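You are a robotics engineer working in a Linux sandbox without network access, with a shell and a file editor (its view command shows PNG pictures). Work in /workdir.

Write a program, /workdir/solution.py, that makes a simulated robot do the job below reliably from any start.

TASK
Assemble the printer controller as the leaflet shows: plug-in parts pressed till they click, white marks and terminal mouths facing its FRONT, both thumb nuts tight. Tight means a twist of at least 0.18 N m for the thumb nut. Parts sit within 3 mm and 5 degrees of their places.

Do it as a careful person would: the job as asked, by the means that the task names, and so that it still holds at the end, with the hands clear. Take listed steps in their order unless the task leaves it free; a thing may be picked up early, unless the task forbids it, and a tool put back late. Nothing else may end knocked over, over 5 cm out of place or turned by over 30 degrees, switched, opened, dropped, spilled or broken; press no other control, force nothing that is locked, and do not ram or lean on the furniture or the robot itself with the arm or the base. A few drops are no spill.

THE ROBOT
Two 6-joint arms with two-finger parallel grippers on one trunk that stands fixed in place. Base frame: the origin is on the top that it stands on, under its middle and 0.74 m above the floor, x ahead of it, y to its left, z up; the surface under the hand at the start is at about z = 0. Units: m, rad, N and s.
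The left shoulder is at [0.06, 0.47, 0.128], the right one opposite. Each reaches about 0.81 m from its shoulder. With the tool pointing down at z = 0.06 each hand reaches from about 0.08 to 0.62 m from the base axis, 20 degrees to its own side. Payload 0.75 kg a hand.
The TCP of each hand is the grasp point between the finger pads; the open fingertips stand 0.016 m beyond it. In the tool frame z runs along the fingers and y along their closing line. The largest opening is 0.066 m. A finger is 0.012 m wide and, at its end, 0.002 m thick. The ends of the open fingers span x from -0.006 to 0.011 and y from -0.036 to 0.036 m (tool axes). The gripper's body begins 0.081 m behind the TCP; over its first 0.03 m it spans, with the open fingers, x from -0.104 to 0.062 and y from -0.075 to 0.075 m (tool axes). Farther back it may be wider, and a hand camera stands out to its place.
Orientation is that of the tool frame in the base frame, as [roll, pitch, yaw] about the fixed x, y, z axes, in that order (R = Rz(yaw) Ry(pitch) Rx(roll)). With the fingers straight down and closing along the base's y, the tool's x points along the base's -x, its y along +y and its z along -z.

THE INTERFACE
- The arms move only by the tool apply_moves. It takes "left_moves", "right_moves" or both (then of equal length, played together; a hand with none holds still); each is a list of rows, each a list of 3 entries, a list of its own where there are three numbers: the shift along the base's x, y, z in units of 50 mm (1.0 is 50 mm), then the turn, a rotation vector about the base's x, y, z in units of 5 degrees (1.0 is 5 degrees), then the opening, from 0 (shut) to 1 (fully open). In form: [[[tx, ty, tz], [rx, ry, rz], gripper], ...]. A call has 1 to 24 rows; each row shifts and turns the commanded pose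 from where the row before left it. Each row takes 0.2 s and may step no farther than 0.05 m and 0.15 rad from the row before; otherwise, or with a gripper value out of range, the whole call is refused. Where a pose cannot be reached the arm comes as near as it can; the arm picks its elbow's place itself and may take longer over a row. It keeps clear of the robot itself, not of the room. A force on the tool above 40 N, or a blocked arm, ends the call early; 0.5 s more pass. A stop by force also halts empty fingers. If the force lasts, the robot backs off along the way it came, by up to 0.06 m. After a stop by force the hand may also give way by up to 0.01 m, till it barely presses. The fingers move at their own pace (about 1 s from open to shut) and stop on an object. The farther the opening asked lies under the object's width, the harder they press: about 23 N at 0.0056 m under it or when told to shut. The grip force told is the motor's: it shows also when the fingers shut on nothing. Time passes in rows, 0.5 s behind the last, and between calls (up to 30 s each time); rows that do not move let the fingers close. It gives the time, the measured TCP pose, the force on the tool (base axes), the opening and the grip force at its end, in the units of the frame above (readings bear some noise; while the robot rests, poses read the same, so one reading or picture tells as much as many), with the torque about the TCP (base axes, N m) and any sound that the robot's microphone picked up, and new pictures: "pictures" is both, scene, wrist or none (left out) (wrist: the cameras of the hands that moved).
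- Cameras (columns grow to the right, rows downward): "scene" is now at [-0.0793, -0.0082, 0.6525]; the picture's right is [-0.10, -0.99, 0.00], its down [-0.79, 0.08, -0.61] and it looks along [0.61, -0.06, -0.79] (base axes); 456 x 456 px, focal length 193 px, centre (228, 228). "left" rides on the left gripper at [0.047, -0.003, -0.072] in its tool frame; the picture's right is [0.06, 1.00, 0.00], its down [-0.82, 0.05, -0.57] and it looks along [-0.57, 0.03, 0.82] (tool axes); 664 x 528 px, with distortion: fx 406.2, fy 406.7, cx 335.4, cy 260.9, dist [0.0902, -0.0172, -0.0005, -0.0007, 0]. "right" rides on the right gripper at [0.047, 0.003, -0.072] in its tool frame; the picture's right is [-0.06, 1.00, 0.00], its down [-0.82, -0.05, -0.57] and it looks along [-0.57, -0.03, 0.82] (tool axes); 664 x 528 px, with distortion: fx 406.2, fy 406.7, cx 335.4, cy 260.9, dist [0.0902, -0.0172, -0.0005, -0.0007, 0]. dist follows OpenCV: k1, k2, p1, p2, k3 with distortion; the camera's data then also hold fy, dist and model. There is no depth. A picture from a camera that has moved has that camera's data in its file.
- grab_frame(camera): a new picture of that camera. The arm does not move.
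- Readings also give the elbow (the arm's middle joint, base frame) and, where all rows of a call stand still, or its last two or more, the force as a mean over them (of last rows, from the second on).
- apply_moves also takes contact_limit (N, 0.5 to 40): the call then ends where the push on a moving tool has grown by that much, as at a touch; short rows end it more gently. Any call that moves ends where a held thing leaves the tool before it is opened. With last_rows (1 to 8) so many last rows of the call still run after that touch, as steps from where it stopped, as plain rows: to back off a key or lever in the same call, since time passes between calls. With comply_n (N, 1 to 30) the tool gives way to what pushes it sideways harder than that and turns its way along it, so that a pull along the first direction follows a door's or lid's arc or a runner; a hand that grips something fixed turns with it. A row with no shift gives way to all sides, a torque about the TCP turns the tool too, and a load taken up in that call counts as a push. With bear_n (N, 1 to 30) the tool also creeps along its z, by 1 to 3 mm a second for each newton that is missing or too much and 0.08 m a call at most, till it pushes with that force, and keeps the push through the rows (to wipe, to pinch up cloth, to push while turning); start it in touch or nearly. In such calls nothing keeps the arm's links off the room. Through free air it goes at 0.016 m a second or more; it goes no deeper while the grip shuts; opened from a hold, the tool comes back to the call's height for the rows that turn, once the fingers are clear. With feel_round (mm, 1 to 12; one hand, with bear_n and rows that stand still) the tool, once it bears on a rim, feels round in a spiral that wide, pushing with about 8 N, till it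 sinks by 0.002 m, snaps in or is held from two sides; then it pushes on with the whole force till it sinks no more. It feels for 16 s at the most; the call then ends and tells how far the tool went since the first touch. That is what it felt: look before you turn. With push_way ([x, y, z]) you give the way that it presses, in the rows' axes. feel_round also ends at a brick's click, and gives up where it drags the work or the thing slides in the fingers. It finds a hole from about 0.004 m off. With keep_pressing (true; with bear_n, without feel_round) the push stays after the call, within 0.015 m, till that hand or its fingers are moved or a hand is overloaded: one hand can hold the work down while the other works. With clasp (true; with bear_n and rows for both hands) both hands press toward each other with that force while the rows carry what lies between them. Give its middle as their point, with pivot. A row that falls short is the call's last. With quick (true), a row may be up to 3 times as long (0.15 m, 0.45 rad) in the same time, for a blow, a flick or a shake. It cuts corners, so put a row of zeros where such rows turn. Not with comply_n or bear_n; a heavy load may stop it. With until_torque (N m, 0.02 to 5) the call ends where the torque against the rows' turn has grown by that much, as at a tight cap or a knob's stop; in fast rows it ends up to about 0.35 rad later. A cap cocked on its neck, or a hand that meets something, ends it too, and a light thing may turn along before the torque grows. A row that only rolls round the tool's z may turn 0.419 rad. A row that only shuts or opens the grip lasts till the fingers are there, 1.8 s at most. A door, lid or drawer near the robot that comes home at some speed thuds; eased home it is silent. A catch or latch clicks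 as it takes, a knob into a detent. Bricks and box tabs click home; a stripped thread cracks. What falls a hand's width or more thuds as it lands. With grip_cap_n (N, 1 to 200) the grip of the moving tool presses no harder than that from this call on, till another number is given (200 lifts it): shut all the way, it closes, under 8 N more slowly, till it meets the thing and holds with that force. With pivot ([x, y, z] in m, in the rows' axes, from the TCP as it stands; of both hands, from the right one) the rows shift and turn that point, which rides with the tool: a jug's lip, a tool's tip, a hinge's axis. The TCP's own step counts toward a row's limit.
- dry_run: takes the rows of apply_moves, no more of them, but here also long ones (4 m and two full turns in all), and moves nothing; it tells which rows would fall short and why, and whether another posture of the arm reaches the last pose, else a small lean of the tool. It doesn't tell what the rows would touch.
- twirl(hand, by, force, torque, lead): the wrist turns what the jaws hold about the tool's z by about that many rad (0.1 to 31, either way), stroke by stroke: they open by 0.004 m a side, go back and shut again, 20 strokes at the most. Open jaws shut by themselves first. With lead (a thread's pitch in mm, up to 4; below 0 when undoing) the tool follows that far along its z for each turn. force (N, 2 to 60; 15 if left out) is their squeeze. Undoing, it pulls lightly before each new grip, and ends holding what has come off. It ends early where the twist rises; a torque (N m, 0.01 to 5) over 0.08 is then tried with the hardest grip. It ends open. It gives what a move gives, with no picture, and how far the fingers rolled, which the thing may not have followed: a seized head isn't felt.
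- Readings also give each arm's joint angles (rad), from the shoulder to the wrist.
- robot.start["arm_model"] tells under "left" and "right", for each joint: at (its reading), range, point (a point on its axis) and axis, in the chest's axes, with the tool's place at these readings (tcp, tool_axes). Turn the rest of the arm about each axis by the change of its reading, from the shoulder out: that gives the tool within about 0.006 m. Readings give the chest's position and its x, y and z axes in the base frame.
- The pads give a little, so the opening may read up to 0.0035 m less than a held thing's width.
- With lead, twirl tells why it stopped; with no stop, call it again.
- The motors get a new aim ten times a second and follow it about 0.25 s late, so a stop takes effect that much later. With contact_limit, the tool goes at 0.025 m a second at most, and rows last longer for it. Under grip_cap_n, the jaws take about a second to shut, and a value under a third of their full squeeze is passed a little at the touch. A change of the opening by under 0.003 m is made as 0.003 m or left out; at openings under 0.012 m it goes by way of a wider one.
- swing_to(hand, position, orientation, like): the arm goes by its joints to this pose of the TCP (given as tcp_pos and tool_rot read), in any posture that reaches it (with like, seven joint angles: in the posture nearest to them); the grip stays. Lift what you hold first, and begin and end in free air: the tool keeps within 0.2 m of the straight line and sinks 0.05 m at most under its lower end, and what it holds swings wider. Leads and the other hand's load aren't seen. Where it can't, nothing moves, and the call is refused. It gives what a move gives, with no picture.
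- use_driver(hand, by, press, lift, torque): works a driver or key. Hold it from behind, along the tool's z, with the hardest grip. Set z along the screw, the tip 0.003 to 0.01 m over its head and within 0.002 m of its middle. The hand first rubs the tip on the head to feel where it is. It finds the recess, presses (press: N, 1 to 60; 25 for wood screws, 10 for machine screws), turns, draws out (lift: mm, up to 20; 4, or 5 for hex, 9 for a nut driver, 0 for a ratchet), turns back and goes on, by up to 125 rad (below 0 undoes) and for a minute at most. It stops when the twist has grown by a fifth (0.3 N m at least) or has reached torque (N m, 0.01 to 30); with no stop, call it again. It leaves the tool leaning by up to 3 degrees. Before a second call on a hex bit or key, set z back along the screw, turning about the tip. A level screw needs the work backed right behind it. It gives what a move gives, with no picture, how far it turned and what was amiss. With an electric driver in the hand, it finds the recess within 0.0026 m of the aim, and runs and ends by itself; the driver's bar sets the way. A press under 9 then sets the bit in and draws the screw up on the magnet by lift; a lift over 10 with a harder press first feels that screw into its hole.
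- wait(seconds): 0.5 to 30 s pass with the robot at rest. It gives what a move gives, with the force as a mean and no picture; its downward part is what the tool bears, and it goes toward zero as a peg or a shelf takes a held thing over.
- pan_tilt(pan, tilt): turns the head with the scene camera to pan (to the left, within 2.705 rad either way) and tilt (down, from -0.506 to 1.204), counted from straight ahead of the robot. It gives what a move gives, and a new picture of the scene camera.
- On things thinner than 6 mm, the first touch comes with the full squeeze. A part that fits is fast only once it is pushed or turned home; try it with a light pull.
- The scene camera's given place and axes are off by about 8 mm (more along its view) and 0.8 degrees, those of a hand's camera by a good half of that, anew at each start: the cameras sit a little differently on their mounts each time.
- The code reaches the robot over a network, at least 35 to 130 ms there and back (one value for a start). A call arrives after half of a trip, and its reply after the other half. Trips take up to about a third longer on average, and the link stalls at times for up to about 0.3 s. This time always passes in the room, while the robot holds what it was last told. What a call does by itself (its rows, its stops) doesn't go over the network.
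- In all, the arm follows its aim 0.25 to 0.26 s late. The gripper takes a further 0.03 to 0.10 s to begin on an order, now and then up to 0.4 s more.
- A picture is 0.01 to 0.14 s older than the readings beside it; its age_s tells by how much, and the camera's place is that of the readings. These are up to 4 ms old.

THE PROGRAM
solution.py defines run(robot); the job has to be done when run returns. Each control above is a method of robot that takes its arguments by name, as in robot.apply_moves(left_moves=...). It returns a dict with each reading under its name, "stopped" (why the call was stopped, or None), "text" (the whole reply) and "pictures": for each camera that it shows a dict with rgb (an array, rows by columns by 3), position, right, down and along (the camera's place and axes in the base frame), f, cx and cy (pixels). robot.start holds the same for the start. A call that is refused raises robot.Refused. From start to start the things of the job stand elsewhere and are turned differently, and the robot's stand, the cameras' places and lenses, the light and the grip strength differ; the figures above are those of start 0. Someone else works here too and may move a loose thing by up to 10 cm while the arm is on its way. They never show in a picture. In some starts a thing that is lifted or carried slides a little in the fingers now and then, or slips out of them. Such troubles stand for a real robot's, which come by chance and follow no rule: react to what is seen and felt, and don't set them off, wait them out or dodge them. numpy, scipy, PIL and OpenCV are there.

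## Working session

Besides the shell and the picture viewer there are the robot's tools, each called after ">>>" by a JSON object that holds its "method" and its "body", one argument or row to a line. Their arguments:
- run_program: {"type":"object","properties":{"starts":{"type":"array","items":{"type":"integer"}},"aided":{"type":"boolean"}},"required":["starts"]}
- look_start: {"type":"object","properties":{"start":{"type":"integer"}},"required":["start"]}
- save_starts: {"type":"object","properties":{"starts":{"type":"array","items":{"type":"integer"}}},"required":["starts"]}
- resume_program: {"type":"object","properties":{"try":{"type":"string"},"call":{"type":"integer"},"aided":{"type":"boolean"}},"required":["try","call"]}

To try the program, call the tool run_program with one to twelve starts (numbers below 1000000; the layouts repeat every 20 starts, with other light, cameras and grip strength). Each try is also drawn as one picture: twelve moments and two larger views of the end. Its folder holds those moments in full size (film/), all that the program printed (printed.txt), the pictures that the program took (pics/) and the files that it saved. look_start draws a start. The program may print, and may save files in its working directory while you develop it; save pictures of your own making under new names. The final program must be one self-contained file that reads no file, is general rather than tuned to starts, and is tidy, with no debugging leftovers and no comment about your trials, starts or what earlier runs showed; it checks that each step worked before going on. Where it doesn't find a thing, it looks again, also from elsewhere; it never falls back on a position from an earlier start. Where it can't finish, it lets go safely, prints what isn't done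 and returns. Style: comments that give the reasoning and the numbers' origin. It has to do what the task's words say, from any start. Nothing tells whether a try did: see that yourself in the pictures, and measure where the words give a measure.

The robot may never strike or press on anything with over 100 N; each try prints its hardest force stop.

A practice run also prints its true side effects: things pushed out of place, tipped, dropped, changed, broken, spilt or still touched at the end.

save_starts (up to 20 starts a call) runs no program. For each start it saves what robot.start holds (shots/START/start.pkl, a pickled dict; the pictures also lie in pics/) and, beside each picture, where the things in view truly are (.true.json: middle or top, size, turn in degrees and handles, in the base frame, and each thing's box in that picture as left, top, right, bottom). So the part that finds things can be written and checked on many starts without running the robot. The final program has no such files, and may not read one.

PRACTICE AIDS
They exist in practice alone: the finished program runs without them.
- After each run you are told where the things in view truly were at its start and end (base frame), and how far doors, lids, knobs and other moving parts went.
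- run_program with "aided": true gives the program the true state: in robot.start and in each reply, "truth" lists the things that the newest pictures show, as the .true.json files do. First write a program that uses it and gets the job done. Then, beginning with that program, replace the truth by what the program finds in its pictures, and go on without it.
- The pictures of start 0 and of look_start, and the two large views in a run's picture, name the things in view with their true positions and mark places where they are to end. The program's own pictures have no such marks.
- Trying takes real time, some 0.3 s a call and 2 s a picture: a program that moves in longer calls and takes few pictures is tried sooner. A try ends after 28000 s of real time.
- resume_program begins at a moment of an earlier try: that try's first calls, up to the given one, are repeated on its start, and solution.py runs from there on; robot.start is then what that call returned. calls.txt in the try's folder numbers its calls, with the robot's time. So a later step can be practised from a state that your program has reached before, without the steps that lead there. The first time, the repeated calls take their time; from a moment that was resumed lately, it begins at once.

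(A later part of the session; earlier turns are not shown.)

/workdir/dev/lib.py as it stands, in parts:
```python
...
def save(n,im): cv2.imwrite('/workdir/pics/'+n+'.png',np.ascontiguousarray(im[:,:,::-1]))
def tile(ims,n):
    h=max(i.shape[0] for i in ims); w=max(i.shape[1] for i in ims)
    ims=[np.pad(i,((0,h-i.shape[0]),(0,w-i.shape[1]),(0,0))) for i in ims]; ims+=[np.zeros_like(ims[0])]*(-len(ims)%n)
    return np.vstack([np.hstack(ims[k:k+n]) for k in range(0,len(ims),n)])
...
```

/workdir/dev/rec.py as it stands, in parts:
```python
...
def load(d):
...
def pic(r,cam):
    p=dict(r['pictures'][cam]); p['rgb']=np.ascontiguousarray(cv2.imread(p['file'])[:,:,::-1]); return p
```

```bash
cd /workdir; cat src/a_math.py src/b_solid.py
```

```text
import numpy as np
import cv2
from scipy.optimize import least_squares
from scipy.spatial.transform import Rotation

MM = 1e-3
DEG = np.pi / 180
X, Y, Z = np.eye(3)


# ------------------------------------------------------------------ poses
# A pose is a 4 x 4 matrix; most helpers also take stacks of them.

def rot(vector):
    vector = np.array(vector, float)
    return Rotation.from_rotvec(vector.reshape(-1, 3)).as_matrix().reshape(vector.shape + (3,))


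def rotvec(R):
    return Rotation.from_matrix(np.array(R).reshape(-1, 3, 3)).as_rotvec().reshape(R.shape[:-1])


def about(axis, angle):
    return rot(np.multiply.outer(angle, axis))


def pose(R=np.eye(3), p=(0, 0, 0)):
    T = np.zeros(np.broadcast_shapes(np.shape(R)[:-2], np.shape(p)[:-1]) + (4, 4))
    T[..., :3, :3], T[..., :3, 3], T[..., 3, 3] = R, p, 1
    return T


def inv(T):
    Rt = np.swapaxes(T[..., :3, :3], -1, -2)
    return pose(Rt, -(Rt @ T[..., :3, 3:])[..., 0])


def app(T, points):
    return np.asarray(points) @ np.swapaxes(T[..., :3, :3], -1, -2) + (
        T[:3, 3] if T.ndim == 2 else T[..., None, :3, 3])


def shifted(T, by):
    return pose(p=by) @ T


def flat(x, y, z, yaw):
    return pose(about(Z, yaw), (x, y, z))


def yaw_of(T):
    return np.arctan2(T[1, 0], T[0, 0])


def norm(v):
    return np.linalg.norm(v, axis=-1)


def unit(v):
    return v / np.maximum(norm(v), 1e-12)[..., None]


def angle(a, b):
    return np.arccos(np.clip(np.sum(unit(a) * unit(b), -1), -1, 1))


def turn_onto(a, b):
    """The smallest rotation that takes direction a to direction b."""
    return rot(unit(np.cross(a, b) + 1e-9 * X) * angle(a, b)[..., None])


def blend(A, B, shares):
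    """Poses on the straight way from A to B."""
    shares = np.asarray(shares, float)[:, None]
    turn = rotvec(B[:3, :3] @ A[:3, :3].T)
    return pose(rot(shares * turn) @ A[:3, :3], A[:3, 3] + shares * (B[:3, 3] - A[:3, 3]))


# ------------------------------------------------------------- kinematics
# Both arms are the same chain, Rz Ry Ry Rz Ry Rz; lengths and ranges are
# those of robot.start["arm_model"].
SHOULDER = {"left": np.array([.06, .47, .128]), "right": np.array([.06, -.47, .128])}
UPPER_ARM, FOREARM, HAND = np.array([.05955, 0, .3]), .3, .1998
Q_MIN = np.array([-3.054, -1.815, .035, -3.054, -1.832, -3.054])
Q_MAX = np.array([3.054, 1.221, 3.106, 3.054, 2.199, 3.054])
DOWN = about(Y, np.pi)


def chain(side, q):
    """Tool pose, joint axes and a point on each axis."""
    R, axes = np.eye(3), []
    frames = []
    for j, axis in enumerate((Z, Y, Y, Z, Y, Z)):
        R = R @ about(axis, q[..., j])
        frames.append(R)
        axes.append(R @ axis)
    elbow = SHOULDER[side] + frames[1] @ UPPER_ARM
    wrist = elbow + FOREARM * axes[3]
    points = np.broadcast_arrays(SHOULDER[side], SHOULDER[side], elbow, wrist, wrist, wrist)
    return pose(R, wrist + HAND * axes[5]), np.stack(axes, -2), np.stack(points, -2)


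def fk(side, q):
    return chain(side, q)[0]


def jacobian(side, q):
    T, axes, points = chain(side, q)
    return np.vstack([np.cross(axes, T[:3, 3] - points).T, axes.T])


def ik(side, T):
    """Joint angles with the elbow up and the wrist bent down; beyond reach the arm is straight."""
    w = T[..., :3, 3] - HAND * T[..., :3, 2] - SHOULDER[side]
    upper, crank = norm(UPPER_ARM), np.arctan2(UPPER_ARM[0], UPPER_ARM[2])
    cos = (norm(w) ** 2 - upper ** 2 - FOREARM ** 2) / (2 * upper * FOREARM)
    bend = np.arccos(np.clip(cos, -1, 1))
    q1 = np.arctan2(w[..., 1], w[..., 0])
    lift = np.arctan2(norm(w[..., :2]), w[..., 2]) - np.arctan2(
        FOREARM * np.sin(bend), upper + FOREARM * np.cos(bend))
    W = about(Y, -lift - bend) @ about(Z, -q1) @ T[..., :3, :3]
    return np.stack([q1, lift - crank, bend + crank, np.arctan2(W[..., 1, 2], W[..., 0, 2]),
                     np.arccos(np.clip(W[..., 2, 2], -1, 1)),
                     np.arctan2(W[..., 2, 1], -W[..., 2, 0])], -1)


# ----------------------------------------------------------------- solids
# Every thing is a union of convex pieces, each of one material. Pieces are
# given in mm as a lower and an upper outline, both anticlockwise.
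ANY, BLUE, PURPLE, GREEN, RED, BRASS, DARK, WHITE, GREY, HIDDEN = range(10)


def loft(lower, upper, material, smooth=False):
    return np.array(lower, float), np.array(upper, float), material, smooth


def outline(x0, x1, y0, y1, z):
    return [(x0, y0, z), (x1, y0, z), (x1, y1, z), (x0, y1, z)]


def oblong(x, y, wide, deep, z):
    return outline(x - wide / 2, x + wide / 2, y - deep / 2, y + deep / 2, z)


def block(x, y, wide, deep, z0, z1, material):
    return loft(oblong(x, y, wide, deep, z0), oblong(x, y, wide, deep, z1), material)


def rod(x, y, width, z0, z1, material, top=None, sides=16):
    a = np.arange(sides) * 2 * np.pi / sides
    rings = [np.c_[x + r * np.cos(a), y + r * np.sin(a), np.full(sides, z)]
             for r, z in ((width * .505, z0), ((top or width) * .505, z1))]
    return loft(*rings, material, smooth=sides > 8)


def walls(x, y, wide, deep, thick, z0, z1, material):
    return ([block(x + s * (wide - thick) / 2, y, thick, deep, z0, z1, material) for s in (-1, 1)]
            + [block(x, y + s * (deep - thick) / 2, wide, thick, z0, z1, material) for s in (-1, 1)])


def moved(pieces, T, material=None):
    return [(app(T, lo * MM) / MM, app(T, hi * MM) / MM, m if material is None else material, smooth)
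            for lo, hi, m, smooth in pieces]


class Solid:
    """Pieces made ready for ray casting and for comparing their edges with a picture."""

    def __init__(self, pieces, step=1.0):
        self.pieces = pieces
        normals, anchors, materials, ends, sides, soft, rows = [], [], [], [], [], [], []
        for lo, hi, material, smooth in pieces:
            n, first = len(lo), len(materials)
            k, lo_next, hi_next = first + np.arange(n), np.roll(lo, -1, 0), np.roll(hi, -1, 0)
            up = np.cross(lo[1] - lo[0], lo[2] - lo[1])
            normals += [np.cross(lo_next - lo, hi - lo), [-up, up]]
            anchors += [lo, [lo[0], hi[0]]]
            materials += [material] * (n + 2)
            rows.append(first + np.minimum(np.arange(18), n + 1))
            ends += [np.stack(pair, 1) for pair in ((lo, lo_next), (hi, hi_next), (lo, hi))]
            sides += [np.c_[k, np.full(n, first + n)], np.c_[k, np.full(n, first + n + 1)],
                      np.c_[k, np.roll(k, 1)]]
            soft += [False] * 2 * n + [smooth] * n
        self.normals = unit(np.vstack(normals))
        self.offsets = np.sum(self.normals * np.vstack(anchors), 1) * MM
        self.materials = np.array(materials + [ANY])      # face -1 is the background
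        self.faces_of = np.array(rows)
        self.corners = np.vstack([np.vstack(p[:2]) for p in pieces]) * MM
        self.starts = np.cumsum([0] + [2 * len(p[0]) for p in pieces[:-1]])
        self.middle = (self.corners.min(0) + self.corners.max(0)) / 2
        self.radius = norm(self.corners - self.middle).max()
        ends, sides = np.vstack(ends) * MM, np.vstack(sides)
        along = ends[:, 1] - ends[:, 0]
        counts = np.round(norm(along) / (step * MM)).astype(int) * (self.materials[sides[:, 0]] != HIDDEN)
        self.edge = np.repeat(np.arange(len(ends)), counts)
        self.share = np.concatenate([(np.arange(c) + .5) / max(c, 1) for c in counts])
        self.ends = ends
        self.points = ends[self.edge, 0] + along[self.edge] * self.share[:, None]
        self.tangents = unit(along)[self.edge]
        self.sides, self.soft = sides[self.edge], np.array(soft)[self.edge]

    def gaps(self, M):
        """Below zero for the faces that look toward the camera; M is solid to camera."""
        gap = self.offsets + self.normals @ M[:3, :3].T @ M[:3, 3]
        return np.where(abs(gap) < 1e-7, 1e-7, gap)

    def cast(self, M, rays):
        """Depth and face where each ray (x, y, 1) first meets the solid.

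        Along a ray the inverse depth of a plane is linear in x and y; a convex
        piece is entered at its farthest front plane, if no back plane is nearer.
        """
        gap = self.gaps(M)
        planes = (self.normals @ M[:3, :3].T / gap[:, None]).astype(np.float32)
        corners = app(M, self.corners)
        spread = (corners[:, :2] / np.maximum(corners[:, 2:], 1e-4)).astype(np.float32)
        lo, hi = np.minimum.reduceat(spread, self.starts), np.maximum.reduceat(spread, self.starts)
        x, y = rays[:, 0].astype(np.float32), rays[:, 1].astype(np.float32)
        piece, ray = np.nonzero((x >= lo[:, :1]) & (x <= hi[:, :1]) & (y >= lo[:, 1:]) & (y <= hi[:, 1:]))
        faces = self.faces_of[piece]
        near = planes[faces, 0] * x[ray, None] + planes[faces, 1] * y[ray, None] + planes[faces, 2]
        front = gap[faces] < 0
        entries = np.where(front, near, np.float32(np.inf))
        which, entry = entries.argmin(1), entries.min(1)
        hit = np.flatnonzero((entry > np.where(front, np.float32(0), near).max(1)) & np.isfinite(entry))
        hit = hit[np.argsort(entry[hit])]
        nearness, face = np.full(len(x), 1e-3), np.full(len(x), -1)
        nearness[ray[hit]], face[ray[hit]] = entry[hit], faces[hit, which[hit]]
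        return 1 / nearness, face

    def edges(self, view, M):
        """The edge points that show: index, normal in the picture, material on either side."""
        front = (self.gaps(M) < 0)[self.sides]
        i = np.flatnonzero(np.where(self.soft, front[:, 0] != front[:, 1], front.any(1)))
        P = app(M, self.points[i])
        keep = view.shows(P)
        i, P = i[keep], P[keep]
        px = view.project(P)
        normal = unit(view.project(P + 1e-4 * self.tangents[i] @ M[:3, :3].T) - px)[:, ::-1] * [1, -1]
        depth, face = self.cast(M, view.rays(np.vstack([px, px - normal, px + normal])))
        depth, face = depth.reshape(3, -1), face.reshape(3, -1)[1:]
        material = self.materials[face]
        flush = (np.sum(self.normals[face[0]] * self.normals[face[1]], 1) > .9) & (
            abs(depth[1] - depth[2]) < .012 * depth[1])
        unseen = (material[0] == material[1]) & (flush | (face < 0).all(0)) | (material == HIDDEN).any(0)
        keep = (depth[0] > P[:, 2] - .3 * MM) & ~unseen
        return i[keep], normal[keep], material[:, keep]
```

```bash
cd /workdir; cat src/c_models.py src/d_view.py
```

```text
# ----------------------------------------------------------------- models
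# The sizes (mm) were measured on the parts themselves. Frames: x to the right
# and y to the back as seen from the FRONT, z up.
KIT_TOP = 9 * MM
POCKETS = ([(155 + 46 * k, 30, 23, 25) for k in range(5)] + [(175, -35, 22, 28)]
           + [(x, -35, 9, 21) for x in (250, 305)] + [(165 + 50 * k, -100, 20, 14) for k in range(4)])
KIT = [block(0, 0, 740, 300, -9, 0, GREY)] + [
    wall for pocket in POCKETS for wall in walls(*pocket, 2, 0, 9, GREY)]


def chassis(P):
    return ([block(0, 0, 216, 148, 0, P['t'], DARK)] + walls(0, 0, P['w'], P['d'], P['wt'], P['t'], P['h'], DARK)
            + [block(0, k * P['r'], P['rl'], P['rw'], P['t'], P['rh'], DARK) for k in (-1, 0, 1)]
            + [piece for x in (-84, 84) for piece in (
                rod(x, 40, P['hd'], P['t'], P['hh'], BRASS, sides=6), rod(x, 40, P['sd'], P['hh'], P['sh'], GREY))])
PC = dict(t=6, w=200, d=132, wt=3, h=16.5, r=54.6, rl=186, rw=7, rh=13.5, hd=13, hh=13, sd=5.8, sh=64)


def board(P):
    p = [block(0, 0, 192, 124, -2, 0, GREEN)]
    for k in range(5):
        x = (k - 2) * 27
        p += walls(x, 42, P['dw'], P['dd'], P['dt'], 0, P['dh'], DARK) + [block(x, P['my'], P['mw'], P['md'], 0, .05, WHITE)]
    p += walls(-66, -2, P['nw'], P['nd'], P['dt'], 0, P['dh'], DARK) + [block(-66, P['nmy'], P['mw'], P['md'], 0, .05, WHITE)]
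    p += walls(46, -2, P['fw'], P['fd'], P['ft'], 0, P['fh'], RED) + walls(74, -2, P['fw'], P['fd'], P['ft'], 0, P['fh'], BLUE)
    for k in range(4):
        p += walls((k - 1.5) * 36, -44, P['tw'], P['td'], P['tt'], 0, P['th'], GREEN)
    p += [block(P['cx'], P['cy'], P['cw'], P['cw'], 0, P['ch'], DARK)]
    for s in (-1, 1):
        p += [rod(s * 84, 40, P['hd'], 0, .05, GREY), rod(s * 84, P['ky'], P['kd'], 0, P['kh'], DARK)]
    p += [block(0, P['sy'], 8 * P['sp'] + P['st'], P['sd'], 0, P['sb'], GREY)]
    return p + [block((k - 4) * P['sp'], P['sy'], P['st'], P['sd'], P['sb'], P['sh'], GREY) for k in range(9)]
PB = dict(dw=22, dd=24, dt=2, dh=7, my=28.3, mw=14.3, md=3.4, nw=21, nd=27, nmy=-17.2, fw=8, fd=20, ft=1.5, fh=7.5,
          tw=19, td=13, tt=1.5, th=7.5, cx=-35, cy=-3, cw=14.4, ch=.5, hd=7.5, ky=-44, kd=6.8, kh=9.3, sy=-3, sp=4.15, st=1.4, sd=18, sb=5, sh=22)


def bridge(P):
    return [block(0, 0, 192, 44, 0, P['t'], RED), block(0, 0, P['fw'], P['fw'], P['t'], P['fh'], DARK),
            rod(0, 0, P['cd'], P['t'], P['fh'] + .05, GREY)] + [rod(x, 0, P['hd'], 0, P['t'] + .05, GREY) for x in (-84, 84)]
PF = dict(t=4, fw=40, fh=16, cd=13.5, hd=7.5)


def finger_section(z, width):
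    """A finger's cross-section at the tool's z: it widens from its tip toward the slide."""
    back = 16 - z
    return outline(-1.6 - .366 * back, 8.5 + .172 * back,
                   width / 2 + .1 * back, width / 2 + 1.5 + .52 * back, z)


def fingers(width):
    """Both fingers in the tool frame at this opening (mm). Only their ends have clear edges."""
    a = np.arange(16) * np.pi / 8
    ring = np.c_[15.5 + 9.5 * np.cos(a), np.full(16, width / 2), -43 - 9.5 * np.sin(a)]
    one = [loft(finger_section(-24, width), finger_section(16, width), DARK),
           loft(finger_section(-62, width), finger_section(-24, width), HIDDEN),
           loft(ring + [0, 5, 0], ring + [0, 60, 0], HIDDEN, True),
           block(-2, width / 2 + 38, 50, 60, -64, -46, HIDDEN)]
    return one + [(lo[::-1] * [1, -1, 1], hi[::-1] * [1, -1, 1], m, s) for lo, hi, m, s in one]


# --------------------------------------------------------------- pictures

def ramp(value, lo, hi):
    return np.clip((value - lo) / (hi - lo), 0, 1)


def likeness(colours):
    """How well each colour fits each material, from 0 to 1, along a new last axis.

    Colours are in units of the kit board's own colour, which takes out the
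    camera's cast and gain. Shading then changes only the brightness, and glare
    or blur only the saturation, so the coloured materials go by their hue.
    """
    r, g, b = np.moveaxis(colours, -1, 0)
    light = (r + g + b) / 3
    u, v = (r - g) / (3 * light + .12), (b - (r + g) / 2) / (3 * light + .12)
    strength, hue = np.hypot(u, v), np.arctan2(v, u) / DEG

    def tint(middle, half, least):
        off = abs((hue - middle + 180) % 360 - 180)
        return ramp(strength, .5 * least, 1.4 * least) * ramp(off, half + 7, half - 7)

    plain = ramp(strength, .2, .1)
    nothing = np.zeros_like(light)
    return np.stack([nothing, tint(108, 24, .14), tint(54, 28, .11), tint(205, 38, .1), tint(-33, 18, .26),
                     tint(-64, 14, .22), plain * ramp(light, .75, .35),
                     ramp(strength, .12, .06) * ramp(light, .9, 1.3), ramp(strength, .1, .04), nothing], -1)


class View:
    """An undistorted picture with the camera's pose and the pixels that nothing hides."""
    lens_maps = {}

    def __init__(self, picture, T, white=(160, 160, 160)):
        self.T, self.white = T, np.float32(white)
        self.f = np.array([picture["f"], picture.get("fy", picture["f"])])
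        self.c = np.array([picture["cx"], picture["cy"]])
        rgb = np.ascontiguousarray(picture["rgb"][..., :3])
        self.size = np.array(rgb.shape[1::-1])
        lens = (*self.f, *self.c, *picture.get("dist", (0, 0, 0, 0)))
        if lens not in self.lens_maps:
            K = np.array([[lens[0], 0, lens[2]], [0, lens[1], lens[3]], [0, 0, 1]])
            self.lens_maps[lens] = cv2.initUndistortRectifyMap(
                K, np.array(lens[4:], float), None, K, rgb.shape[1::-1], cv2.CV_32FC2)[0]
        source = self.lens_maps[lens]
        self.rgb = cv2.GaussianBlur(cv2.remap(rgb, source, None, cv2.INTER_CUBIC), (0, 0), .6)
        self.free = ((source > 4) & (source < self.size - 5)).all(2).astype(np.uint8)

    def project(self, P):
        return P[..., :2] / np.maximum(P[..., 2:], 1e-4) * self.f + self.c

    def pixels(self, world_points):
        return self.project(app(inv(self.T), world_points))

    def rays(self, px):
        return np.concatenate([(px - self.c) / self.f, np.ones(px.shape[:-1] + (1,))], -1)

    def on_level(self, px, z):
        way = self.rays(px) @ self.T[:3, :3].T
        return self.T[:3, 3] + way * (z - self.T[2, 3]) / np.minimum(way[..., 2:], -.05)

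    def is_free(self, px):
        u, v = np.moveaxis(np.clip(px + .5, 0, self.size - 1).astype(int), -1, 0)
        return self.free[v, u] > 0

    def shows(self, P):
        return (P[..., 2] > .015) & self.is_free(self.project(P))

    def colours(self, px):
        count = px[..., 0].size
        grid = np.resize(np.float32(px).reshape(-1, 2), (count // 1024 + 1, 1024, 2))
        found = cv2.remap(self.rgb, grid, None, cv2.INTER_LINEAR).reshape(-1, 3)[:count]
        return found.reshape(px.shape[:-1] + (3,)) / self.white

    def cover(self, pieces, M, margin=3):
        """Mask of the pixels that these pieces cover, with a margin in pixels."""
        mask = np.zeros_like(self.free)
        for lo, hi, _, _ in pieces:
            P = app(M, np.vstack([lo, hi]) * MM)
            ahead = P[:, 2] > .01
            if ahead.any():
                a, b = P[ahead][:, None], P[~ahead][None]
                cuts = a + (b - a) * ((a[..., 2:] - .01) / (a[..., 2:] - b[..., 2:]))
                px = self.project(np.vstack([P[ahead], cuts.reshape(-1, 3)]))
                cv2.fillConvexPoly(mask, cv2.convexHull(np.int32(np.round(px))), 1)
        return cv2.dilate(mask, cv2.getStructuringElement(cv2.MORPH_ELLIPSE, (2 * margin + 1,) * 2))

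    def hide(self, pieces, M, margin=3):
        self.free = self.free & (1 - self.cover(pieces, M, margin))


def seek_edges(view, px, normal, material, reach):
    """How far along its normal each expected edge lies in the picture, and how sure that is.

    Of the steps in colour within reach, the one is taken whose two sides look
    most like the materials that belong there. Otherwise the close edges of a
    socket's wall or of a fin would all settle on the same strong step.
    """
    steps = np.arange(-reach - 2, reach + 3)
    line = px[:, None] + steps[None, :, None] * normal[:, None]
    colours, rows = view.colours(line), np.arange(len(px))
    fits = likeness(colours)
    first, second = fits[rows, :, material[0]], fits[rows, :, material[1]]
    lead = first - second
    gate = .15 + (lead[:, :-4] + lead[:, 1:-3] - lead[:, 3:-1] - lead[:, 4:]) / 2
    crease = (material[0] == material[1]) & (material[0] != ANY) & (material[0] < DARK)
    gate[crease] = .4 * np.minimum(first[crease, :-4], first[crease, 4:])
    slope = norm(colours[:, 2:] - colours[:, :-2]) / 2
    left, middle, right = slope[:, :-2], slope[:, 1:-1], slope[:, 2:]
    merit = (middle >= left) * (middle > right) * view.is_free(line[:, 2:-2]) * np.sqrt(middle) * gate
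    best = (merit * np.exp(-(steps[2:-2] / reach) ** 2)).argmax(1)
    left, middle, right, merit = (a[rows, best] for a in (left, middle, right, merit))
    fine = np.clip(.5 * (left - right) / np.minimum(left - 2 * middle + right, -1e-6), -.5, .5)
    return best - reach + fine, ramp(middle, .015, .06) * ramp(merit, 0, .1)


def nudge(T, step, pivot):
    """T shifted by step[:3] and turned by step[3:] about the pivot."""
    R = rot(step[3:])
    return pose(R, pivot - R @ pivot + step[:3]) @ T


def gap_between(T, T0, pivot):
    """The step that nudges T0 into T."""
    D = T @ inv(T0)
    return np.concatenate([(D[..., :3, :3] @ pivot[..., None])[..., 0] + D[..., :3, 3] - pivot,
                           rotvec(D[..., :3, :3])], -1)


class Fit:
    """The pose at which a solid's edges lie on those of one or more pictures.

    leeway tells how far (m, rad) it may well be from the first guess; it holds
    the pose in the ways that the pictures leave open. T is the result, agreed
    the share of edge points found within a pixel and count their number, and
    firmness the information on a nudge about pivot.
    """

    def __init__(self, solid, views, T, reaches=(6, 4, 3, 2), leeway=(.01, .3), pivot=None):
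        self.T, self.agreed, self.count = T, 0., 0
        self.pivot = app(T, solid.middle) if pivot is None else pivot
        self.firmness = np.zeros((6, 6))
        hold = np.repeat(leeway, 6 // len(leeway)) ** -2.
        for reach in reaches:
            found = [self.match(solid, view, reach) for view in views]
            found = [f for f in found if f is not None]
            if not found:
                return
            for scale in (.5, .33, .25):
                misses, J, sure = (np.concatenate(a) for a in zip(*(self.misses(*f) for f in found)))
                # Neighbouring points share their errors: each counts like a miss of 2 pixels.
                weight = sure / (1 + (misses / max(.7, scale * reach)) ** 2) ** 2 / 4
                self.firmness = J.T @ (J * weight[:, None])
                pull = J.T @ (weight * misses) - hold * gap_between(self.T, T, self.pivot)
                self.T = nudge(self.T, np.linalg.solve(self.firmness + np.diag(hold), pull), self.pivot)
            self.count = len(misses)
            self.agreed = np.mean((abs(misses) < 1) & (sure > .2))

    def match(self, solid, view, reach):
        M = inv(view.T) @ self.T
        i, normal, material = solid.edges(view, M)
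        if len(i) < 8:
            return None
        px = view.project(app(M, solid.points[i]))
        off, sure = seek_edges(view, px, normal, material, reach)
        return view, solid.points[i], normal, px + off[:, None] * normal, sure

    def misses(self, view, points, normal, target, sure):
        world = app(self.T, points)
        P = app(inv(view.T), world)
        slope = normal * view.f / P[:, 2:]
        slope = np.c_[slope, -np.sum(slope * P[:, :2], 1) / P[:, 2]] @ view.T[:3, :3].T
        return (np.sum((target - view.project(P)) * normal, 1),
                np.c_[slope, np.cross(world - self.pivot, slope)], sure)


def grid(*axes):
    return np.stack(np.meshgrid(*axes, indexing="ij"), -1).reshape(-1, len(axes))


def best_changes(view, things, changes, count=1):
    """Of many changes to the camera frame, those under which the things' colours fall into place.

    things are pairs of a solid and its pose. The test is a coarse one, made a
    few pixels to either side of each edge, to bring Fit within its reach.
    """
    points, normals, materials = [], [], []
    for solid, T in things:
        M = inv(view.T) @ T
        i, normal, material = solid.edges(view, M)
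        keep = material[0] != material[1]
        points.append(app(M, solid.points[i[keep]]))
        normals.append(normal[keep])
        materials.append(material.T[keep])
    points, normals, materials = np.vstack(points), np.vstack(normals), np.vstack(materials)
    if len(points) < 20:
        return []
    few = np.linspace(0, len(points) - 1, min(len(points), 250)).astype(int)
    points, normals, (a, b) = points[few], normals[few], materials[few].T
    fits = likeness(cv2.GaussianBlur(view.rgb, (0, 0), 1.5)[::2, ::2] / view.white) * view.free[::2, ::2, None]
    scores = []
    for some in np.array_split(changes, len(changes) // 1000 + 1):
        px, score = view.project(app(some, points)), 0
        for side in (-1, 1):
            u, v = np.moveaxis(np.clip(px + 3 * side * normals, 0, view.size - 1).astype(int) // 2, -1, 0)
            score = score + side * (fits[v, u, b] - fits[v, u, a]).mean(1)
        scores.append(score)
    scores, best = np.concatenate(scores), []
    probe = view.project(app(changes, points[::50]))
    for _ in range(count):
        k = scores.argmax()
        best.append(changes[k])
        scores[norm(probe - probe[k]).max(1) < 15] = -9
    return best
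```

```bash
cd /workdir; cat dev/lib.py dev/rec.py dev/f3.py; cat solution.py; cat dev/cal0.py
```

```text
import os; os.environ['OMP_NUM_THREADS']=os.environ['OPENBLAS_NUM_THREADS']='1'
import glob, pickle, time, sys
for _f in sorted(glob.glob('/workdir/src/*.py')): exec(compile(open(_f).read(),_f,'exec'))
from rec import load, pic
np.set_printoptions(precision=2,suppress=True,linewidth=200)
def save(n,im): cv2.imwrite('/workdir/pics/'+n+'.png',np.ascontiguousarray(im[:,:,::-1]))
def tile(ims,n):
    h=max(i.shape[0] for i in ims); w=max(i.shape[1] for i in ims)
    ims=[np.pad(i,((0,h-i.shape[0]),(0,w-i.shape[1]),(0,0))) for i in ims]; ims+=[np.zeros_like(ims[0])]*(-len(ims)%n)
    return np.vstack([np.hstack(ims[k:k+n]) for k in range(0,len(ims),n)])
def readT(r,h): return pose(Rotation.from_euler('xyz',r[h+'_tool_rot']).as_matrix(),r[h+'_tcp_pos'])
def camT(p):
    u,_,v=np.linalg.svd(np.array([p['right'],p['down'],p['along']]).T); return pose(u@v,p['position'])
def draw(v,items=(),k=1,gamma=.75,im=None,at=None,half=60):
    "items: (solid,T world); at: crop round this world point"
    o=np.zeros(2); src=v.rgb
    if at is not None:
        o=np.clip(np.round(v.pixels(at)),0,v.size)-half; src=np.pad(src,((half,half),(half,half),(0,0)))[int(o[1])+half:int(o[1])+3*half,int(o[0])+half:int(o[0])+3*half]
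    im=cv2.resize((255*(src/255.)**gamma).astype(np.uint8),None,fx=k,fy=k,interpolation=cv2.INTER_CUBIC)
    for S,T in items:
        M=inv(v.T)@T; i,n,m=S.edges(v,M)
        for u in (v.project(app(M,S.points[i]))-o+.5)*k-.5: cv2.circle(im,(int(round(u[0])),int(round(u[1]))),0,(255,255,0),-1)
    return im
def fitcad(make,P,free,sets,reaches=(4,3,3,2,2),step=1.,leeway=(.002,.05),prior=1.):
    "sets: [views,T,args]; poses free, shape shared"
    P=dict(P); nf=len(free)
    for reach in reaches:
        H=np.eye(nf)/prior**2; g=np.zeros(nf); ag=[]; cache={}
        for st in sets:
            A=[];Bm=[];W=[];E=[]; vs,T,args=st[:3]; lw=st[3] if len(st)>3 else leeway
            f=Fit.__new__(Fit); f.T=T; f.pivot=None; pairs=[]
            for v,a in zip(vs,args or [()]*len(vs)):
                if a not in cache:
                    S=Solid(make(P,*a),step); d=[]
                    for k in free:
                        e=(Solid(make({**P,k:P[k]+.01},*a),1e3).ends-S.ends)/.01; d.append(e[S.edge,0]*(1-S.share[:,None])+e[S.edge,1]*S.share[:,None])
                    cache[a]=S,np.array(d).reshape(nf,-1,3)
                S,d=cache[a]
                if f.pivot is None: f.pivot=app(T,S.middle)
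                M=inv(v.T)@T; i,n,m=S.edges(v,M)
                if len(i)<8: continue
                px=v.project(app(M,S.points[i])); off,sure=seek_edges(v,px,n,m,reach); e,J,_=f.misses(v,S.points[i],n,px+off[:,None]*n,sure)
                A.append(J); Bm.append(np.einsum('ni,kni->nk',J[:,:3]@T[:3,:3],d[:,i])); W.append(sure/(1+(e/max(.7,.4*reach))**2)**2/4); E.append(e)
            if not A: continue
            A,Bm,W,E=map(np.concatenate,(A,Bm,W,E)); Ai=np.linalg.inv(A.T@(A*W[:,None])+np.diag(np.repeat(lw,6//len(lw))**-2.)); C=A.T@(Bm*W[:,None]); b=A.T@(W*E)
            H+=Bm.T@(Bm*W[:,None])-C.T@Ai@C; g+=Bm.T@(W*E)-C.T@Ai@b; ag.append((st,Ai,C,b,f.pivot,np.mean((abs(E)<1)&(W>.02))))
        dx=np.linalg.solve(H,g)
        for k,a in zip(free,dx): P[k]+=a
        for st,Ai,C,b,pv,_ in ag: st[1]=nudge(st[1],Ai@(b-C@dx),pv)
    sd=np.sqrt(np.diag(np.linalg.inv(H)))
    print(', '.join('%s=%.2f(%.2f)'%(k,P[k],s) for k,s in zip(free,sd))); print('agreed',np.round([a[-1] for a in ag],2)[:30])
    return P
import pickle, time, numpy as np, cv2, glob, os
def strip(r):
    r=dict(r); r['pictures']={k:{a:b for a,b in p.items() if a!='rgb'} for k,p in (r.get('pictures') or {}).items()}; return r
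class Rec:
    "records every call (without the pixels, which the run folder holds anyway)"
    def __init__(s,robot):
        s._r=robot; s.start=robot.start; s.Refused=robot.Refused; s._f=open('rec.pkl','wb'); s.tag=''; s.n=0; s._put('start',{},robot.start)
    def _put(s,name,kw,r): pickle.dump((name,kw,strip(r) if isinstance(r,dict) else r,s.tag,time.time(),time.process_time()),s._f); s._f.flush()
    def __getattr__(s,name):
        def f(**kw):
            s.n+=1
            try: r=getattr(s._r,name)(**kw)
            except s.Refused as e: s._put(name,kw,str(e)); raise
            s._put(name,kw,r); return r
        return f
def load(d):
    d=d if os.path.isdir(d) else '/workdir/runs/'+d; out=[]
    with open(d+'/rec.pkl','rb') as f:
        while True:
            try: name,kw,r,tag,t,cpu=pickle.load(f)
            except Exception: break
            if not isinstance(r,dict): r={'refused':r,'pictures':{}}
            r.update(call=name,kw=kw,tag=tag,real=t,cpu=cpu,n=len(out),dir=d); out.append(r)
    for cam in ('scene','left','right'):
        for r,f in zip([r for r in out if cam in r['pictures']],sorted(glob.glob(d+'/pics/*_%s.png'%cam),key=lambda f:int(os.path.basename(f).split('_')[0]))): r['pictures'][cam]['file']=f
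    return out
def pic(r,cam):
    p=dict(r['pictures'][cam]); p['rgb']=np.ascontiguousarray(cv2.imread(p['file'])[:,:,::-1]); return p
from lib import *
p,xs=pickle.load(open('/tmp/fing.pkl','rb')); k=0; ims=[]
for s in (2,4,5,6,8,10,13,16,18,19):
    L=load(f'009_start{s}')
    for h in ('left','right'):
        Cs=np.array([inv(readT(r,h))@camT(r['pictures'][h]) for r in L if h in r['pictures']])
        c=pose(Rotation.from_matrix(Cs[:,:3,:3]).mean().as_matrix(),Cs[:,:3,3].mean(0)); out=[]; t=time.time()
        for j,r in enumerate([r for r in L if r['tag']=='fingers' and h in r['pictures']]):
            v=View(pic(r,h),c); w=r[h+'_grip_width']/MM; S=Solid(fingers(w),.3)
            if j==0:
                a=np.arange(-12,12.1,1.); ch=best_changes(v,[(S,np.eye(4))],pose(p=grid(a,a,a[::2]*1.5)*MM))[0]; T=c@ch@inv(c)
            f=Fit(S,[v],T,(8,5,3,2),(.004,.006),np.array([0,0,.01])); T=f.T if j==0 else T
            out.append(np.r_[(app(f.T,[.003,0,.016])-[.003,0,.016])/MM,f.agreed])
            if s==4 and j in(0,2):
                im=draw(v,[(S,f.T)],gamma=.6); m=v.cover(fingers(w),inv(c)@f.T,4); im[cv2.morphologyEx(m,cv2.MORPH_GRADIENT,np.ones((2,2)))>0]=(255,0,0); ims.append(im[150:])
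        print(s,h,xs[k][:3]+[0,0,3.2],np.array(out).ravel(),'%.1f'%(time.time()-t)); k+=1
save('a',tile(ims,2))
import sys; sys.path.insert(0,'/workdir/dev')
from base0 import *
from rec import Rec
def run(robot):
    robot=Rec(robot); g=Rig(robot); rng=np.random.default_rng(2); things={}
    def note(h,T,tag,**kw):
        robot.tag=tag; r=g.goq(h,T,**kw); g.log.clear()
        for t in (r or {}).get('truth',[]): things[(t['name'],tuple(t['centre']))]=t
    def view(h,c,d,tag,zmin,spread):
        best=None; q0=ik(h,g.cmd[h],-1)
        for k in range(400):
            T=g.lookT(h,c,d,rng.uniform(-180,180),rng.uniform(-40,15),rng.uniform(-20,20)); q=ik(h,T,.05)
            corners=np.array([[x,y,z,1] for x in(-.117,.062) for y in(-.075,.075) for z in(-.062,-.14)]+[[0,y,.016,1] for y in(-.04,.04)]+[[x,y,-.23,1] for x in(-.04,.04) for y in (-.04,.04)])@T.T
            if q is not None and q[4]>.3 and corners[:,2].min()>zmin and (corners[:,0]-.35*corners[:,2]).max()<.48 and np.hypot(corners[:,0],corners[:,1]).min()>.1 and np.linalg.norm((corners[:,:3]-SH[h])[:,:2],axis=1).min()>.1:
                cost=abs(np.abs(q-q0).max()-spread)+rng.uniform(0,.3)
                if best is None or cost<best[0]: best=cost,T
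        if best: note(h,best[1],tag,pics='wrist')
    for h,s in (('left',1),('right',-1)): note(h,TT(DOWN,[.3,s*.47,.25]),'park')
    robot.tag='scene'; robot.pan_tilt(pan=0,tilt=1.05)
    for h,s in (('left',1),('right',-1)):
        T=TT(Ry(.3)@DOWN,[.25,s*.42,.15])
        for op in (1,.6,.3,.1):
            note(h,T,'',g=op); robot.tag='fingers'; g.path(h,[T]*3,pics='wrist')
        note(h,TT(DOWN,[.3,s*.4,.2]),'',g=1)
        pts=[(.28,.3),(.42,.3),(.42,.18),(.28,.18),(.3,.05),(.42,.05),(.42,-.05),(.3,.25)] if h=='left' else [(.32,-.35),(.45,-.35),(.45,-.22),(.32,-.22),(.19,-.34),(.06,-.28),(.06,-.15),(.19,-.2),(.15,-.05),(.32,-.08),(.45,-.08),(.45,.06),(.32,.04)]
        for c in pts: view(h,[*c,.01],.26,'survey',.1,.7)
        if h=='left': note(h,TT(DOWN,[.3,s*.47,.25]),'park')
    parts=sorted([t for t in things.values() if max(t['size'])<.04],key=lambda t:np.arctan2(t['centre'][1]+.25,t['centre'][0]-.3))
    for t in parts:
        for k in range(2): view('right',t['centre'],.17,'close',.085 if t['centre'][1]>-.2 and t['centre'][0]>.2 else .06,.7)
from ba0 import *
from scipy.optimize import least_squares
SIG=np.r_[np.radians([1.5,.7,.7,4,1.5,1.5]),.004,.004,.006,np.radians([.4,.4,.4]),.006,.006,.003,np.radians([.4,.4,.5])]
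def truetool(h,x,read):
    q=ik(h,read,-1); return TT(rot(x[15:18]),x[12:15])@fk(h,q+x[:6])
def truecam(h,x,read,C): return truetool(h,x,read)@C@TT(rot(x[9:12]),x[6:9])
def calib(h,data,C,x0=None):
    def f(z):
        r=[]
        for read,T in data:
            D=inv(truecam(h,z*SIG,read,C))@T; pv=np.array([0,0,.2]); r+=[(D[:3,:3]@pv+D[:3,3]-pv)/4e-4,rv(D[:3,:3])/.003]
        return np.r_[np.concatenate(r),z]
    z=least_squares(f,np.zeros(18) if x0 is None else x0/SIG,loss='soft_l1',f_scale=2).x
    return z*SIG,f(z)[:-18].reshape(-1,6)
def nominalC(log,h):
    Cs=[inv(readT(r,h))@camT(r['pictures'][h]) for r in log if h in r.get('pictures',{})]
    return TT(Rot.from_matrix([c[:3,:3] for c in Cs]).mean().as_matrix(),np.mean([c[:3,3] for c in Cs],0))
def coarse(S,v,M,span=8,step=.7,top=4):
    i,n,m=S.edges(v,M); k=np.linspace(0,len(i)-1,min(len(i),300)).astype(int); i=i[k]; n=n[k]
    gx=cv2.Sobel(v.img,-1,1,0)/8; gy=cv2.Sobel(v.img,-1,0,1)/8; maps=[]
    for a in np.arange(8)*np.pi/8:
        G=np.linalg.norm(gx*np.cos(a)+gy*np.sin(a),axis=2); H=np.linalg.norm(-gx*np.sin(a)+gy*np.cos(a),axis=2)
        e=(G>9)&(G>2*H)&v.valid; d=cv2.distanceTransform((~e).astype(np.uint8),cv2.DIST_L2,3); maps.append(np.where(v.valid,np.exp(-d/5),.3))
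    maps=np.array(maps,np.float32); b=np.round(np.arctan2(n[:,1],n[:,0])/np.pi*8).astype(int)%8
    g=np.radians(np.arange(-span,span+.01,step)); W=np.array(np.meshgrid(g,g,g[::2])).reshape(3,-1).T; R=rot(W).astype(np.float32)
    X=R@app(M,S.P[i]).T.astype(np.float32); u=(X[:,0]/X[:,2]*v.f[0]+v.c[0]).clip(0,v.w-1).astype(int); w=(X[:,1]/X[:,2]*v.f[1]+v.c[1]).clip(0,v.h-1).astype(int)
    sc=maps[b,w,u].mean(1); out=[]
    for _ in range(top):
        j=sc.argmax(); out.append(TT(rot(W[j]))@M); sc[np.linalg.norm(W-W[j],axis=1)<.04]=0
    return out
def kit(P):
    p=[cbox(0,0,740,300,-9,0,1)]
    for k in range(5): p+=frame(P['dx']+k*P['dp'],P['dy'],P['dw'],P['dd'],P['t'],0,P['dh'],2)
    p+=frame(P['nx'],P['ny'],P['nw'],P['nd'],P['t'],0,P['dh'],2)
    for k in range(2): p+=frame(P['fx']+k*P['fp'],P['fy'],P['fw'],P['fd'],P['t'],0,P['fh'],2)
    for k in range(4): p+=frame(P['tx']+k*P['tp'],P['ty'],P['tw'],P['td'],P['t'],0,P['th'],2)
    return p
def ba2(make,P,free,sets,Rs=(5,4,3,3,2,2),step=.6,sig=(.0004,.0004,.0005),prior=.02):
    "sets: list of [T(model->world), views]; cameras calibrated, each may shift a little"
    P=dict(P); off={id(v):np.zeros(3) for _,vs in sets for v in vs}; nf=len(free); Wp=np.diag((.5/np.array(sig))**2)
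    def MM(T,v): return TT(p=off[id(v)])@inv(v.T)@T
    for R in Rs:
        S=Solid(make(P),step); dS=[(Solid(make({**P,k:P[k]+.01}),step,S.counts).P-S.P)/.01 for k in free]; data={}
        for T,vs in sets:
            for v in vs:
                M=MM(T,v); i,n,m=S.edges(v,M); uv=v.proj(app(M,S.P[i])); d,w=seek(v,uv,n,R); data[id(v)]=(i,n,uv+d[:,None]*n,w/4)
        x=np.zeros(nf)
        for it in range(4):
            X=S.P+sum(a*b for a,b in zip(x,dS)); n_=nf+6*len(sets); H=np.eye(n_)*prior; g=np.zeros(n_); keep=[]; es=[]
            for k,(T,vs) in enumerate(sets):
                for v in vs:
                    M=MM(T,v); i,n,tgt,w=data[id(v)]; Pc=app(M,X[i]); e=((tgt-v.proj(Pc))*n).sum(1); J=jac(v,Pc,n,M[:3,3]); Jp=np.zeros((len(i),n_))
                    Jp[:,:nf]=np.array([(J[:,:3]*(d[i]@M[:3,:3].T)).sum(1) for d in dS]).T
                    Jp[:,nf+6*k:nf+6*k+6]=np.c_[J[:,:3]@M[:3,:3]*1e-3,J[:,3:]@M[:3,:3]*.02]; J=J[:,:3]
                    W=w/(1+(e/(R/(2+it)))**2)**2
                    A=np.linalg.inv(J.T@(J*W[:,None])+Wp); Bm=J.T@(Jp*W[:,None]); b=J.T@(W*e)-Wp@off[id(v)]
                    H+=Jp.T@(Jp*W[:,None])-Bm.T@A@Bm; g+=Jp.T@(W*e)-Bm.T@A@b; keep.append((v,A,Bm,b)); es.append(e[w>0])
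            dx=np.linalg.solve(H,g); x=x+dx[:nf]
            for v,A,Bm,b in keep: off[id(v)]=off[id(v)]+A@(b-Bm@dx)
            for k,st in enumerate(sets): y=dx[nf+6*k:nf+6*k+6]; st[0]=st[0]@TT(rot(y[3:]*.02),y[:3]*1e-3)
        for k,a in zip(free,x): P[k]+=a
    print({k:round(float(P[k]),2) for k in free}); print('  inl',np.round([np.mean(np.abs(e)<.7) for e in es],2))
    for T,_ in sets: print('  pose',np.round(T[:3,3]*1e3,1),np.round(Rot.from_matrix(T[:3,:3]).as_euler('xyz',degrees=True),1))
    return P,[(v,MM(T,v)) for T,vs in sets for v in vs]
```

```bash
cd /workdir; cat dev/t9.py; ls runs/009_start2 runs/009_start2/film; cat shots/0/pics/*scene*.true.json | head -c 3500
```

```text
from cal0 import *
import sys
log=pickle.load(open('/workdir/runs/006_start1/log.pkl','rb'))
x=pickle.load(open('xr1.pkl','rb')); C=nominalC(log,'right')
YZ=np.array([[0,0,1.],[1,0,0],[0,1,0]])  # prism along x
XZ=np.array([[1,0,0.],[0,0,-1],[0,1,0]])
def driver(P):
    p=[cbox(0,0,P['pw'],P['pd'],P['z0'],P['z1'],1),cbox(0,P['by'],21,25,P['z1'],P['z2'],2),cbox(0,P['my'],P['mw'],P['md'],P['z2'],P['z2']+.05,3)]
    W=4*P['fp']+P['ft']
    return p+[cbox(0,P['hy'],W,P['hd'],P['z2'],P['z3'],4)]+[cbox((k-2)*P['fp'],P['hy'],P['ft'],P['hd'],P['z3'],P['z4'],4) for k in range(5)]
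def net(P):
    return [cbox(0,0,17,23,0,6,1),cbox(0,0,22,29,6,7.6,2),cbox(0,P['my'],P['mw'],P['md'],7.6,7.65,3),cbox(0,P['hy'],P['hw'],P['hd'],7.6,P['z4'],4)]
def fuse(P):
    return [cbox(0,0,P['t'],19,P['z1'],19,1),cbox(0,0,P['ct'],P['cw'],P['cz'],P['z1'],1)]+[cbox(0,s*P['by'],P['bt'],P['bw'],P['z0'],P['z1'],2) for s in (-1,1)]
def term(P):
    return [cbox(0,0,18,P['d'],P['z1'],P['z2'],1),cbox(0,P['py'],P['pw'],P['pd'],P['z0'],P['z1'],1)]
def nut(P):
    return [cyl(0,0,P['d'],P['z0'],15,1),cyl(0,0,P['bd'],0,P['bz'],2),cyl(0,0,P['hd'],0,P['bz']+.05,3)]
def pillar(P):
    return [cyl(0,0,P['d'],0,34,1),cyl(0,0,P['hd'],0,34.05,3)]
def views(tag): 
    vs=[View(r['pictures']['right'],truecam('right',x,readT(r,'right'),C)) for r in log[1:] if r['tag']==tag]
    return vs
def pose(c,R,hz): return TT(R,np.array(c)-R[:,2]*hz)
d=np.radians
jobs=dict(
 driver=(driver,dict(pw=17,pd=19,z0=0,z1=6,z2=7.6,by=0,my=-10.4,mw=14,md=4,fp=3.2,ft=1.3,hy=1.3,hd=14.6,z3=10.6,z4=20.2),['z1','by'],[('driver',pose([.347,-.322,.0195],Rz(d(150)),.0105)),('driver2',pose([.514,-.291,.013],Rz(d(118))@Rx(d(60)),.0105))]),
 net=(net,dict(my=-12.5,mw=14,md=4,hy=1.8,hw=17,hd=20,z4=17.6),[],[('net',pose([.305,-.175,.021],Rz(d(-90)),.009))]),
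 fuse=(fuse,dict(t=6,z1=6.5,ct=4,cw=5,cz=1.5,by=5.2,bt=1,bw=5,z0=0),['ct','bt'],[('fuse',pose([.471,-.227,.012],Rz(d(-94-90))@Rx(d(90))@Rz(d(90)),.0095))]),
 term=(term,dict(d=13,z1=7,z2=22,py=0,pw=14,pd=8,z0=0),['z2'],[('term',pose([.211,-.3,.0155],Rz(d(21))@Rx(d(90)),.011))]),
 nut=(nut,dict(d=25,z0=3,bd=9,bz=15.2,hd=6.2),[],[('nut',pose([.421,-.261,.0165],np.eye(3),.0075))]),
 pillar=(pillar,dict(d=14,hd=7),[],[('pillar',pose([.341,-.208,.026],np.eye(3),.017))]))
ims=[]
for name,(mk,P,fix,sets) in jobs.items():
    print(name); P,obs=ba2(mk,P,[k for k in P if k not in fix],[[T,views(tag)] for tag,T in sets])
    S=Solid(mk(P),.3)
    for v,M in [obs[k] for k in ((0,2,6) if name in('fuse','nut') else ())]:
        u=(v.proj(app(M,[0,0,.011]))*3).astype(int); ims.append(np.pad(draw(S,v,M,3),((300,300),(300,300),(0,0)))[u[1]+150:u[1]+450,u[0]+150:u[0]+450])
ch=[(255*(r['pictures'][r['hand']]['rgb'][::-1,::-1]/255.)**.7).astype(np.uint8)[64:,32:632] for r in log[1:] if r['tag']=='chassis']
save('a',np.vstack([tile(ims,6),tile([ch[k] for k in (1,4,7,11,14,17)],3)]))
runs/009_start2:
calls.txt
film
film.png
pics
printed.txt
rec.pkl
solution.py

runs/009_start2/film:
00_0s.png
01_11s.png
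02_26s.png
03_37s.png
04_50s.png
05_62s.png
06_74s.png
07_84s.png
08_96s.png
09_108s.png
10_122s.png
11_129s.png
{"time_s": 0.0, "things": [{"name": "controller chassis", "centre": [0.402, -0.023, 0.042], "size": [0.216, 0.148, 0.066], "yaw": -84.0, "tilt": 0, "foot_top_z": [0.009, 0.075], "box": [192, 208, 249, 247]}, {"name": "main board", "centre": [0.278, 0.2, 0.031], "size": [0.192, 0.124, 0.024], "yaw": -90.0, "tilt": 0, "foot_top_z": [0.019, 0.043], "box": [131, 242, 188, 276]}, {"name": "bridge pillar", "centre": [0.475, -0.21, 0.026], "size": [0.014, 0.014, 0.034], "yaw": -94.0, "tilt": 0, "foot_top_z": [0.009, 0.043]}, {"name": "bridge pillar", "centre": [0.329, -0.163, 0.026], "size": [0.014, 0.014, 0.034], "yaw": 176.0, "tilt": 0, "foot_top_z": [0.009, 0.043]}, {"name": "fan bridge", "centre": [0.425, 0.2, 0.027], "size": [0.192, 0.044, 0.016], "yaw": -90.0, "tilt": 0, "foot_top_z": [0.019, 0.035], "box": [149, 220, 189, 232]}, {"name": "motor driver", "centre": [0.4, -0.249, 0.02], "size": [0.021, 0.025, 0.021], "yaw": 33.0, "tilt": 0, "foot_top_z": [0.009, 0.03]}, {"name": "motor driver", "centre": [0.366, -0.165, 0.02], "size": [0.021, 0.025, 0.021], "yaw": 71.0, "tilt": 0, "foot_top_z": [0.009, 0.03]}, {"name": "motor driver", "centre": [0.37, -0.297, 0.022], "size": [0.021, 0.025, 0.021], "yaw": -90.0, "tilt": 0, "foot_top_z": [0.012, 0.033], "box": [283, 225, 289, 232]}, {"name": "motor driver", "centre": [0.297, -0.415, 0.02], "size": [0.021, 0.025, 0.021], "yaw": 73.0, "tilt": 0, "foot_top_z": [0.009, 0.03], "box": [317, 238, 323, 245]}, {"name": "motor driver", "centre": [0.322, -0.288, 0.021], "size": [0.021, 0.025, 0.021], "yaw": -130.0, "tilt": 9, "foot_top_z": [0.009, 0.033], "box": [283, 235, 290, 242]}, {"name": "network module", "centre": [0.305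, -0.225, 0.021], "size": [0.022, 0.029, 0.018], "yaw": -90.0, "tilt": 0, "foot_top_z": [0.012, 0.03], "box": [269, 239, 276, 247]}, {"name": "flat fuse", "centre": [0.487, -0.336, 0.012], "size": [0.006, 0.019, 0.019], "yaw": 27.0, "tilt": 90, "foot_top_z": [0.009, 0.015]}, {"name": "flat fuse", "centre": [0.466, -0.276, 0.012], "size": [0.006, 0.019, 0.019], "yaw": 138.0, "tilt": 90, "foot_top_z": [0.009, 0.015]}, {"name": "terminal block", "centre": [0.138, -0.182, 0.007], "size": [0.018, 0.013, 0.022], "yaw": 163.0, "tilt": 90, "foot_top_z": [0.0, 0.013], "box": [267, 284, 274, 291]}, {"name": "terminal block", "centre": [0.128, -0.32, 0.007], "size": [0.018, 0.013, 0.022], "yaw": -104.0, "tilt": 90, "foot_top_z": [0.0, 0.013], "box": [307, 283, 314, 290]}, {"name": "terminal block", "centre": [0.236, -0.292, 0.016], "size": [0.018, 0.013, 0.022], "yaw": 83.0, "tilt": 90, "foot_top_z": [0.009, 0.022], "box": [291, 255, 297, 261]}]}
```

```bash
cd /workdir/dev; cat > g1.py <<'E'
from lib import *
ims=[]
for s in (2,4,5,6,8,10,13,16,18,19):
    L=load(f'009_start{s}'); r=[r for r in L if r['tag']=='scene'][0]
    print(s,[(t['name'][:7],t['centre'],t['size'] if 'leaf' in t['name'] else '',t['yaw']) for t in r['truth'] if any(k in t['name'] for k in('leaf','kit','chass'))])
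    if s in (8,13): ims.append(cv2.resize(pic(r,'scene')['rgb'][90:330,80:380],None,fx=2,fy=2,interpolation=cv2.INTER_CUBIC))
print([t for t in r['truth'] if 'leaf' in t['name']]); print(set(t['name'] for r in L for t in r.get('truth',[])))
save('a',tile(ims,2))
E
python g1.py
```

```text
2 [('control', [0.348, 0.018, 0.042], '', -90.0)]
4 [('control', [0.299, 0.038, 0.042], '', -90.0)]
5 [('control', [0.345, 0.0, 0.042], '', -90.0)]
6 [('control', [0.345, 0.0, 0.042], '', -90.0)]
8 [('control', [0.345, 0.05, 0.042], '', -90.0)]
10 [('control', [0.345, 0.0, 0.042], '', -90.0)]
13 [('control', [0.358, -0.008, 0.042], '', 79.0)]
16 [('control', [0.345, 0.0, 0.042], '', -90.0)]
18 [('control', [0.345, 0.0, 0.042], '', -90.0)]
19 [('control', [0.357, 0.004, 0.042], '', -90.0)]
[]
{'thumb nut', 'network module', 'bridge pillar', 'flat fuse', 'motor driver', 'terminal block', 'main board', 'controller chassis', 'controller kit board', 'fan bridge'}
```

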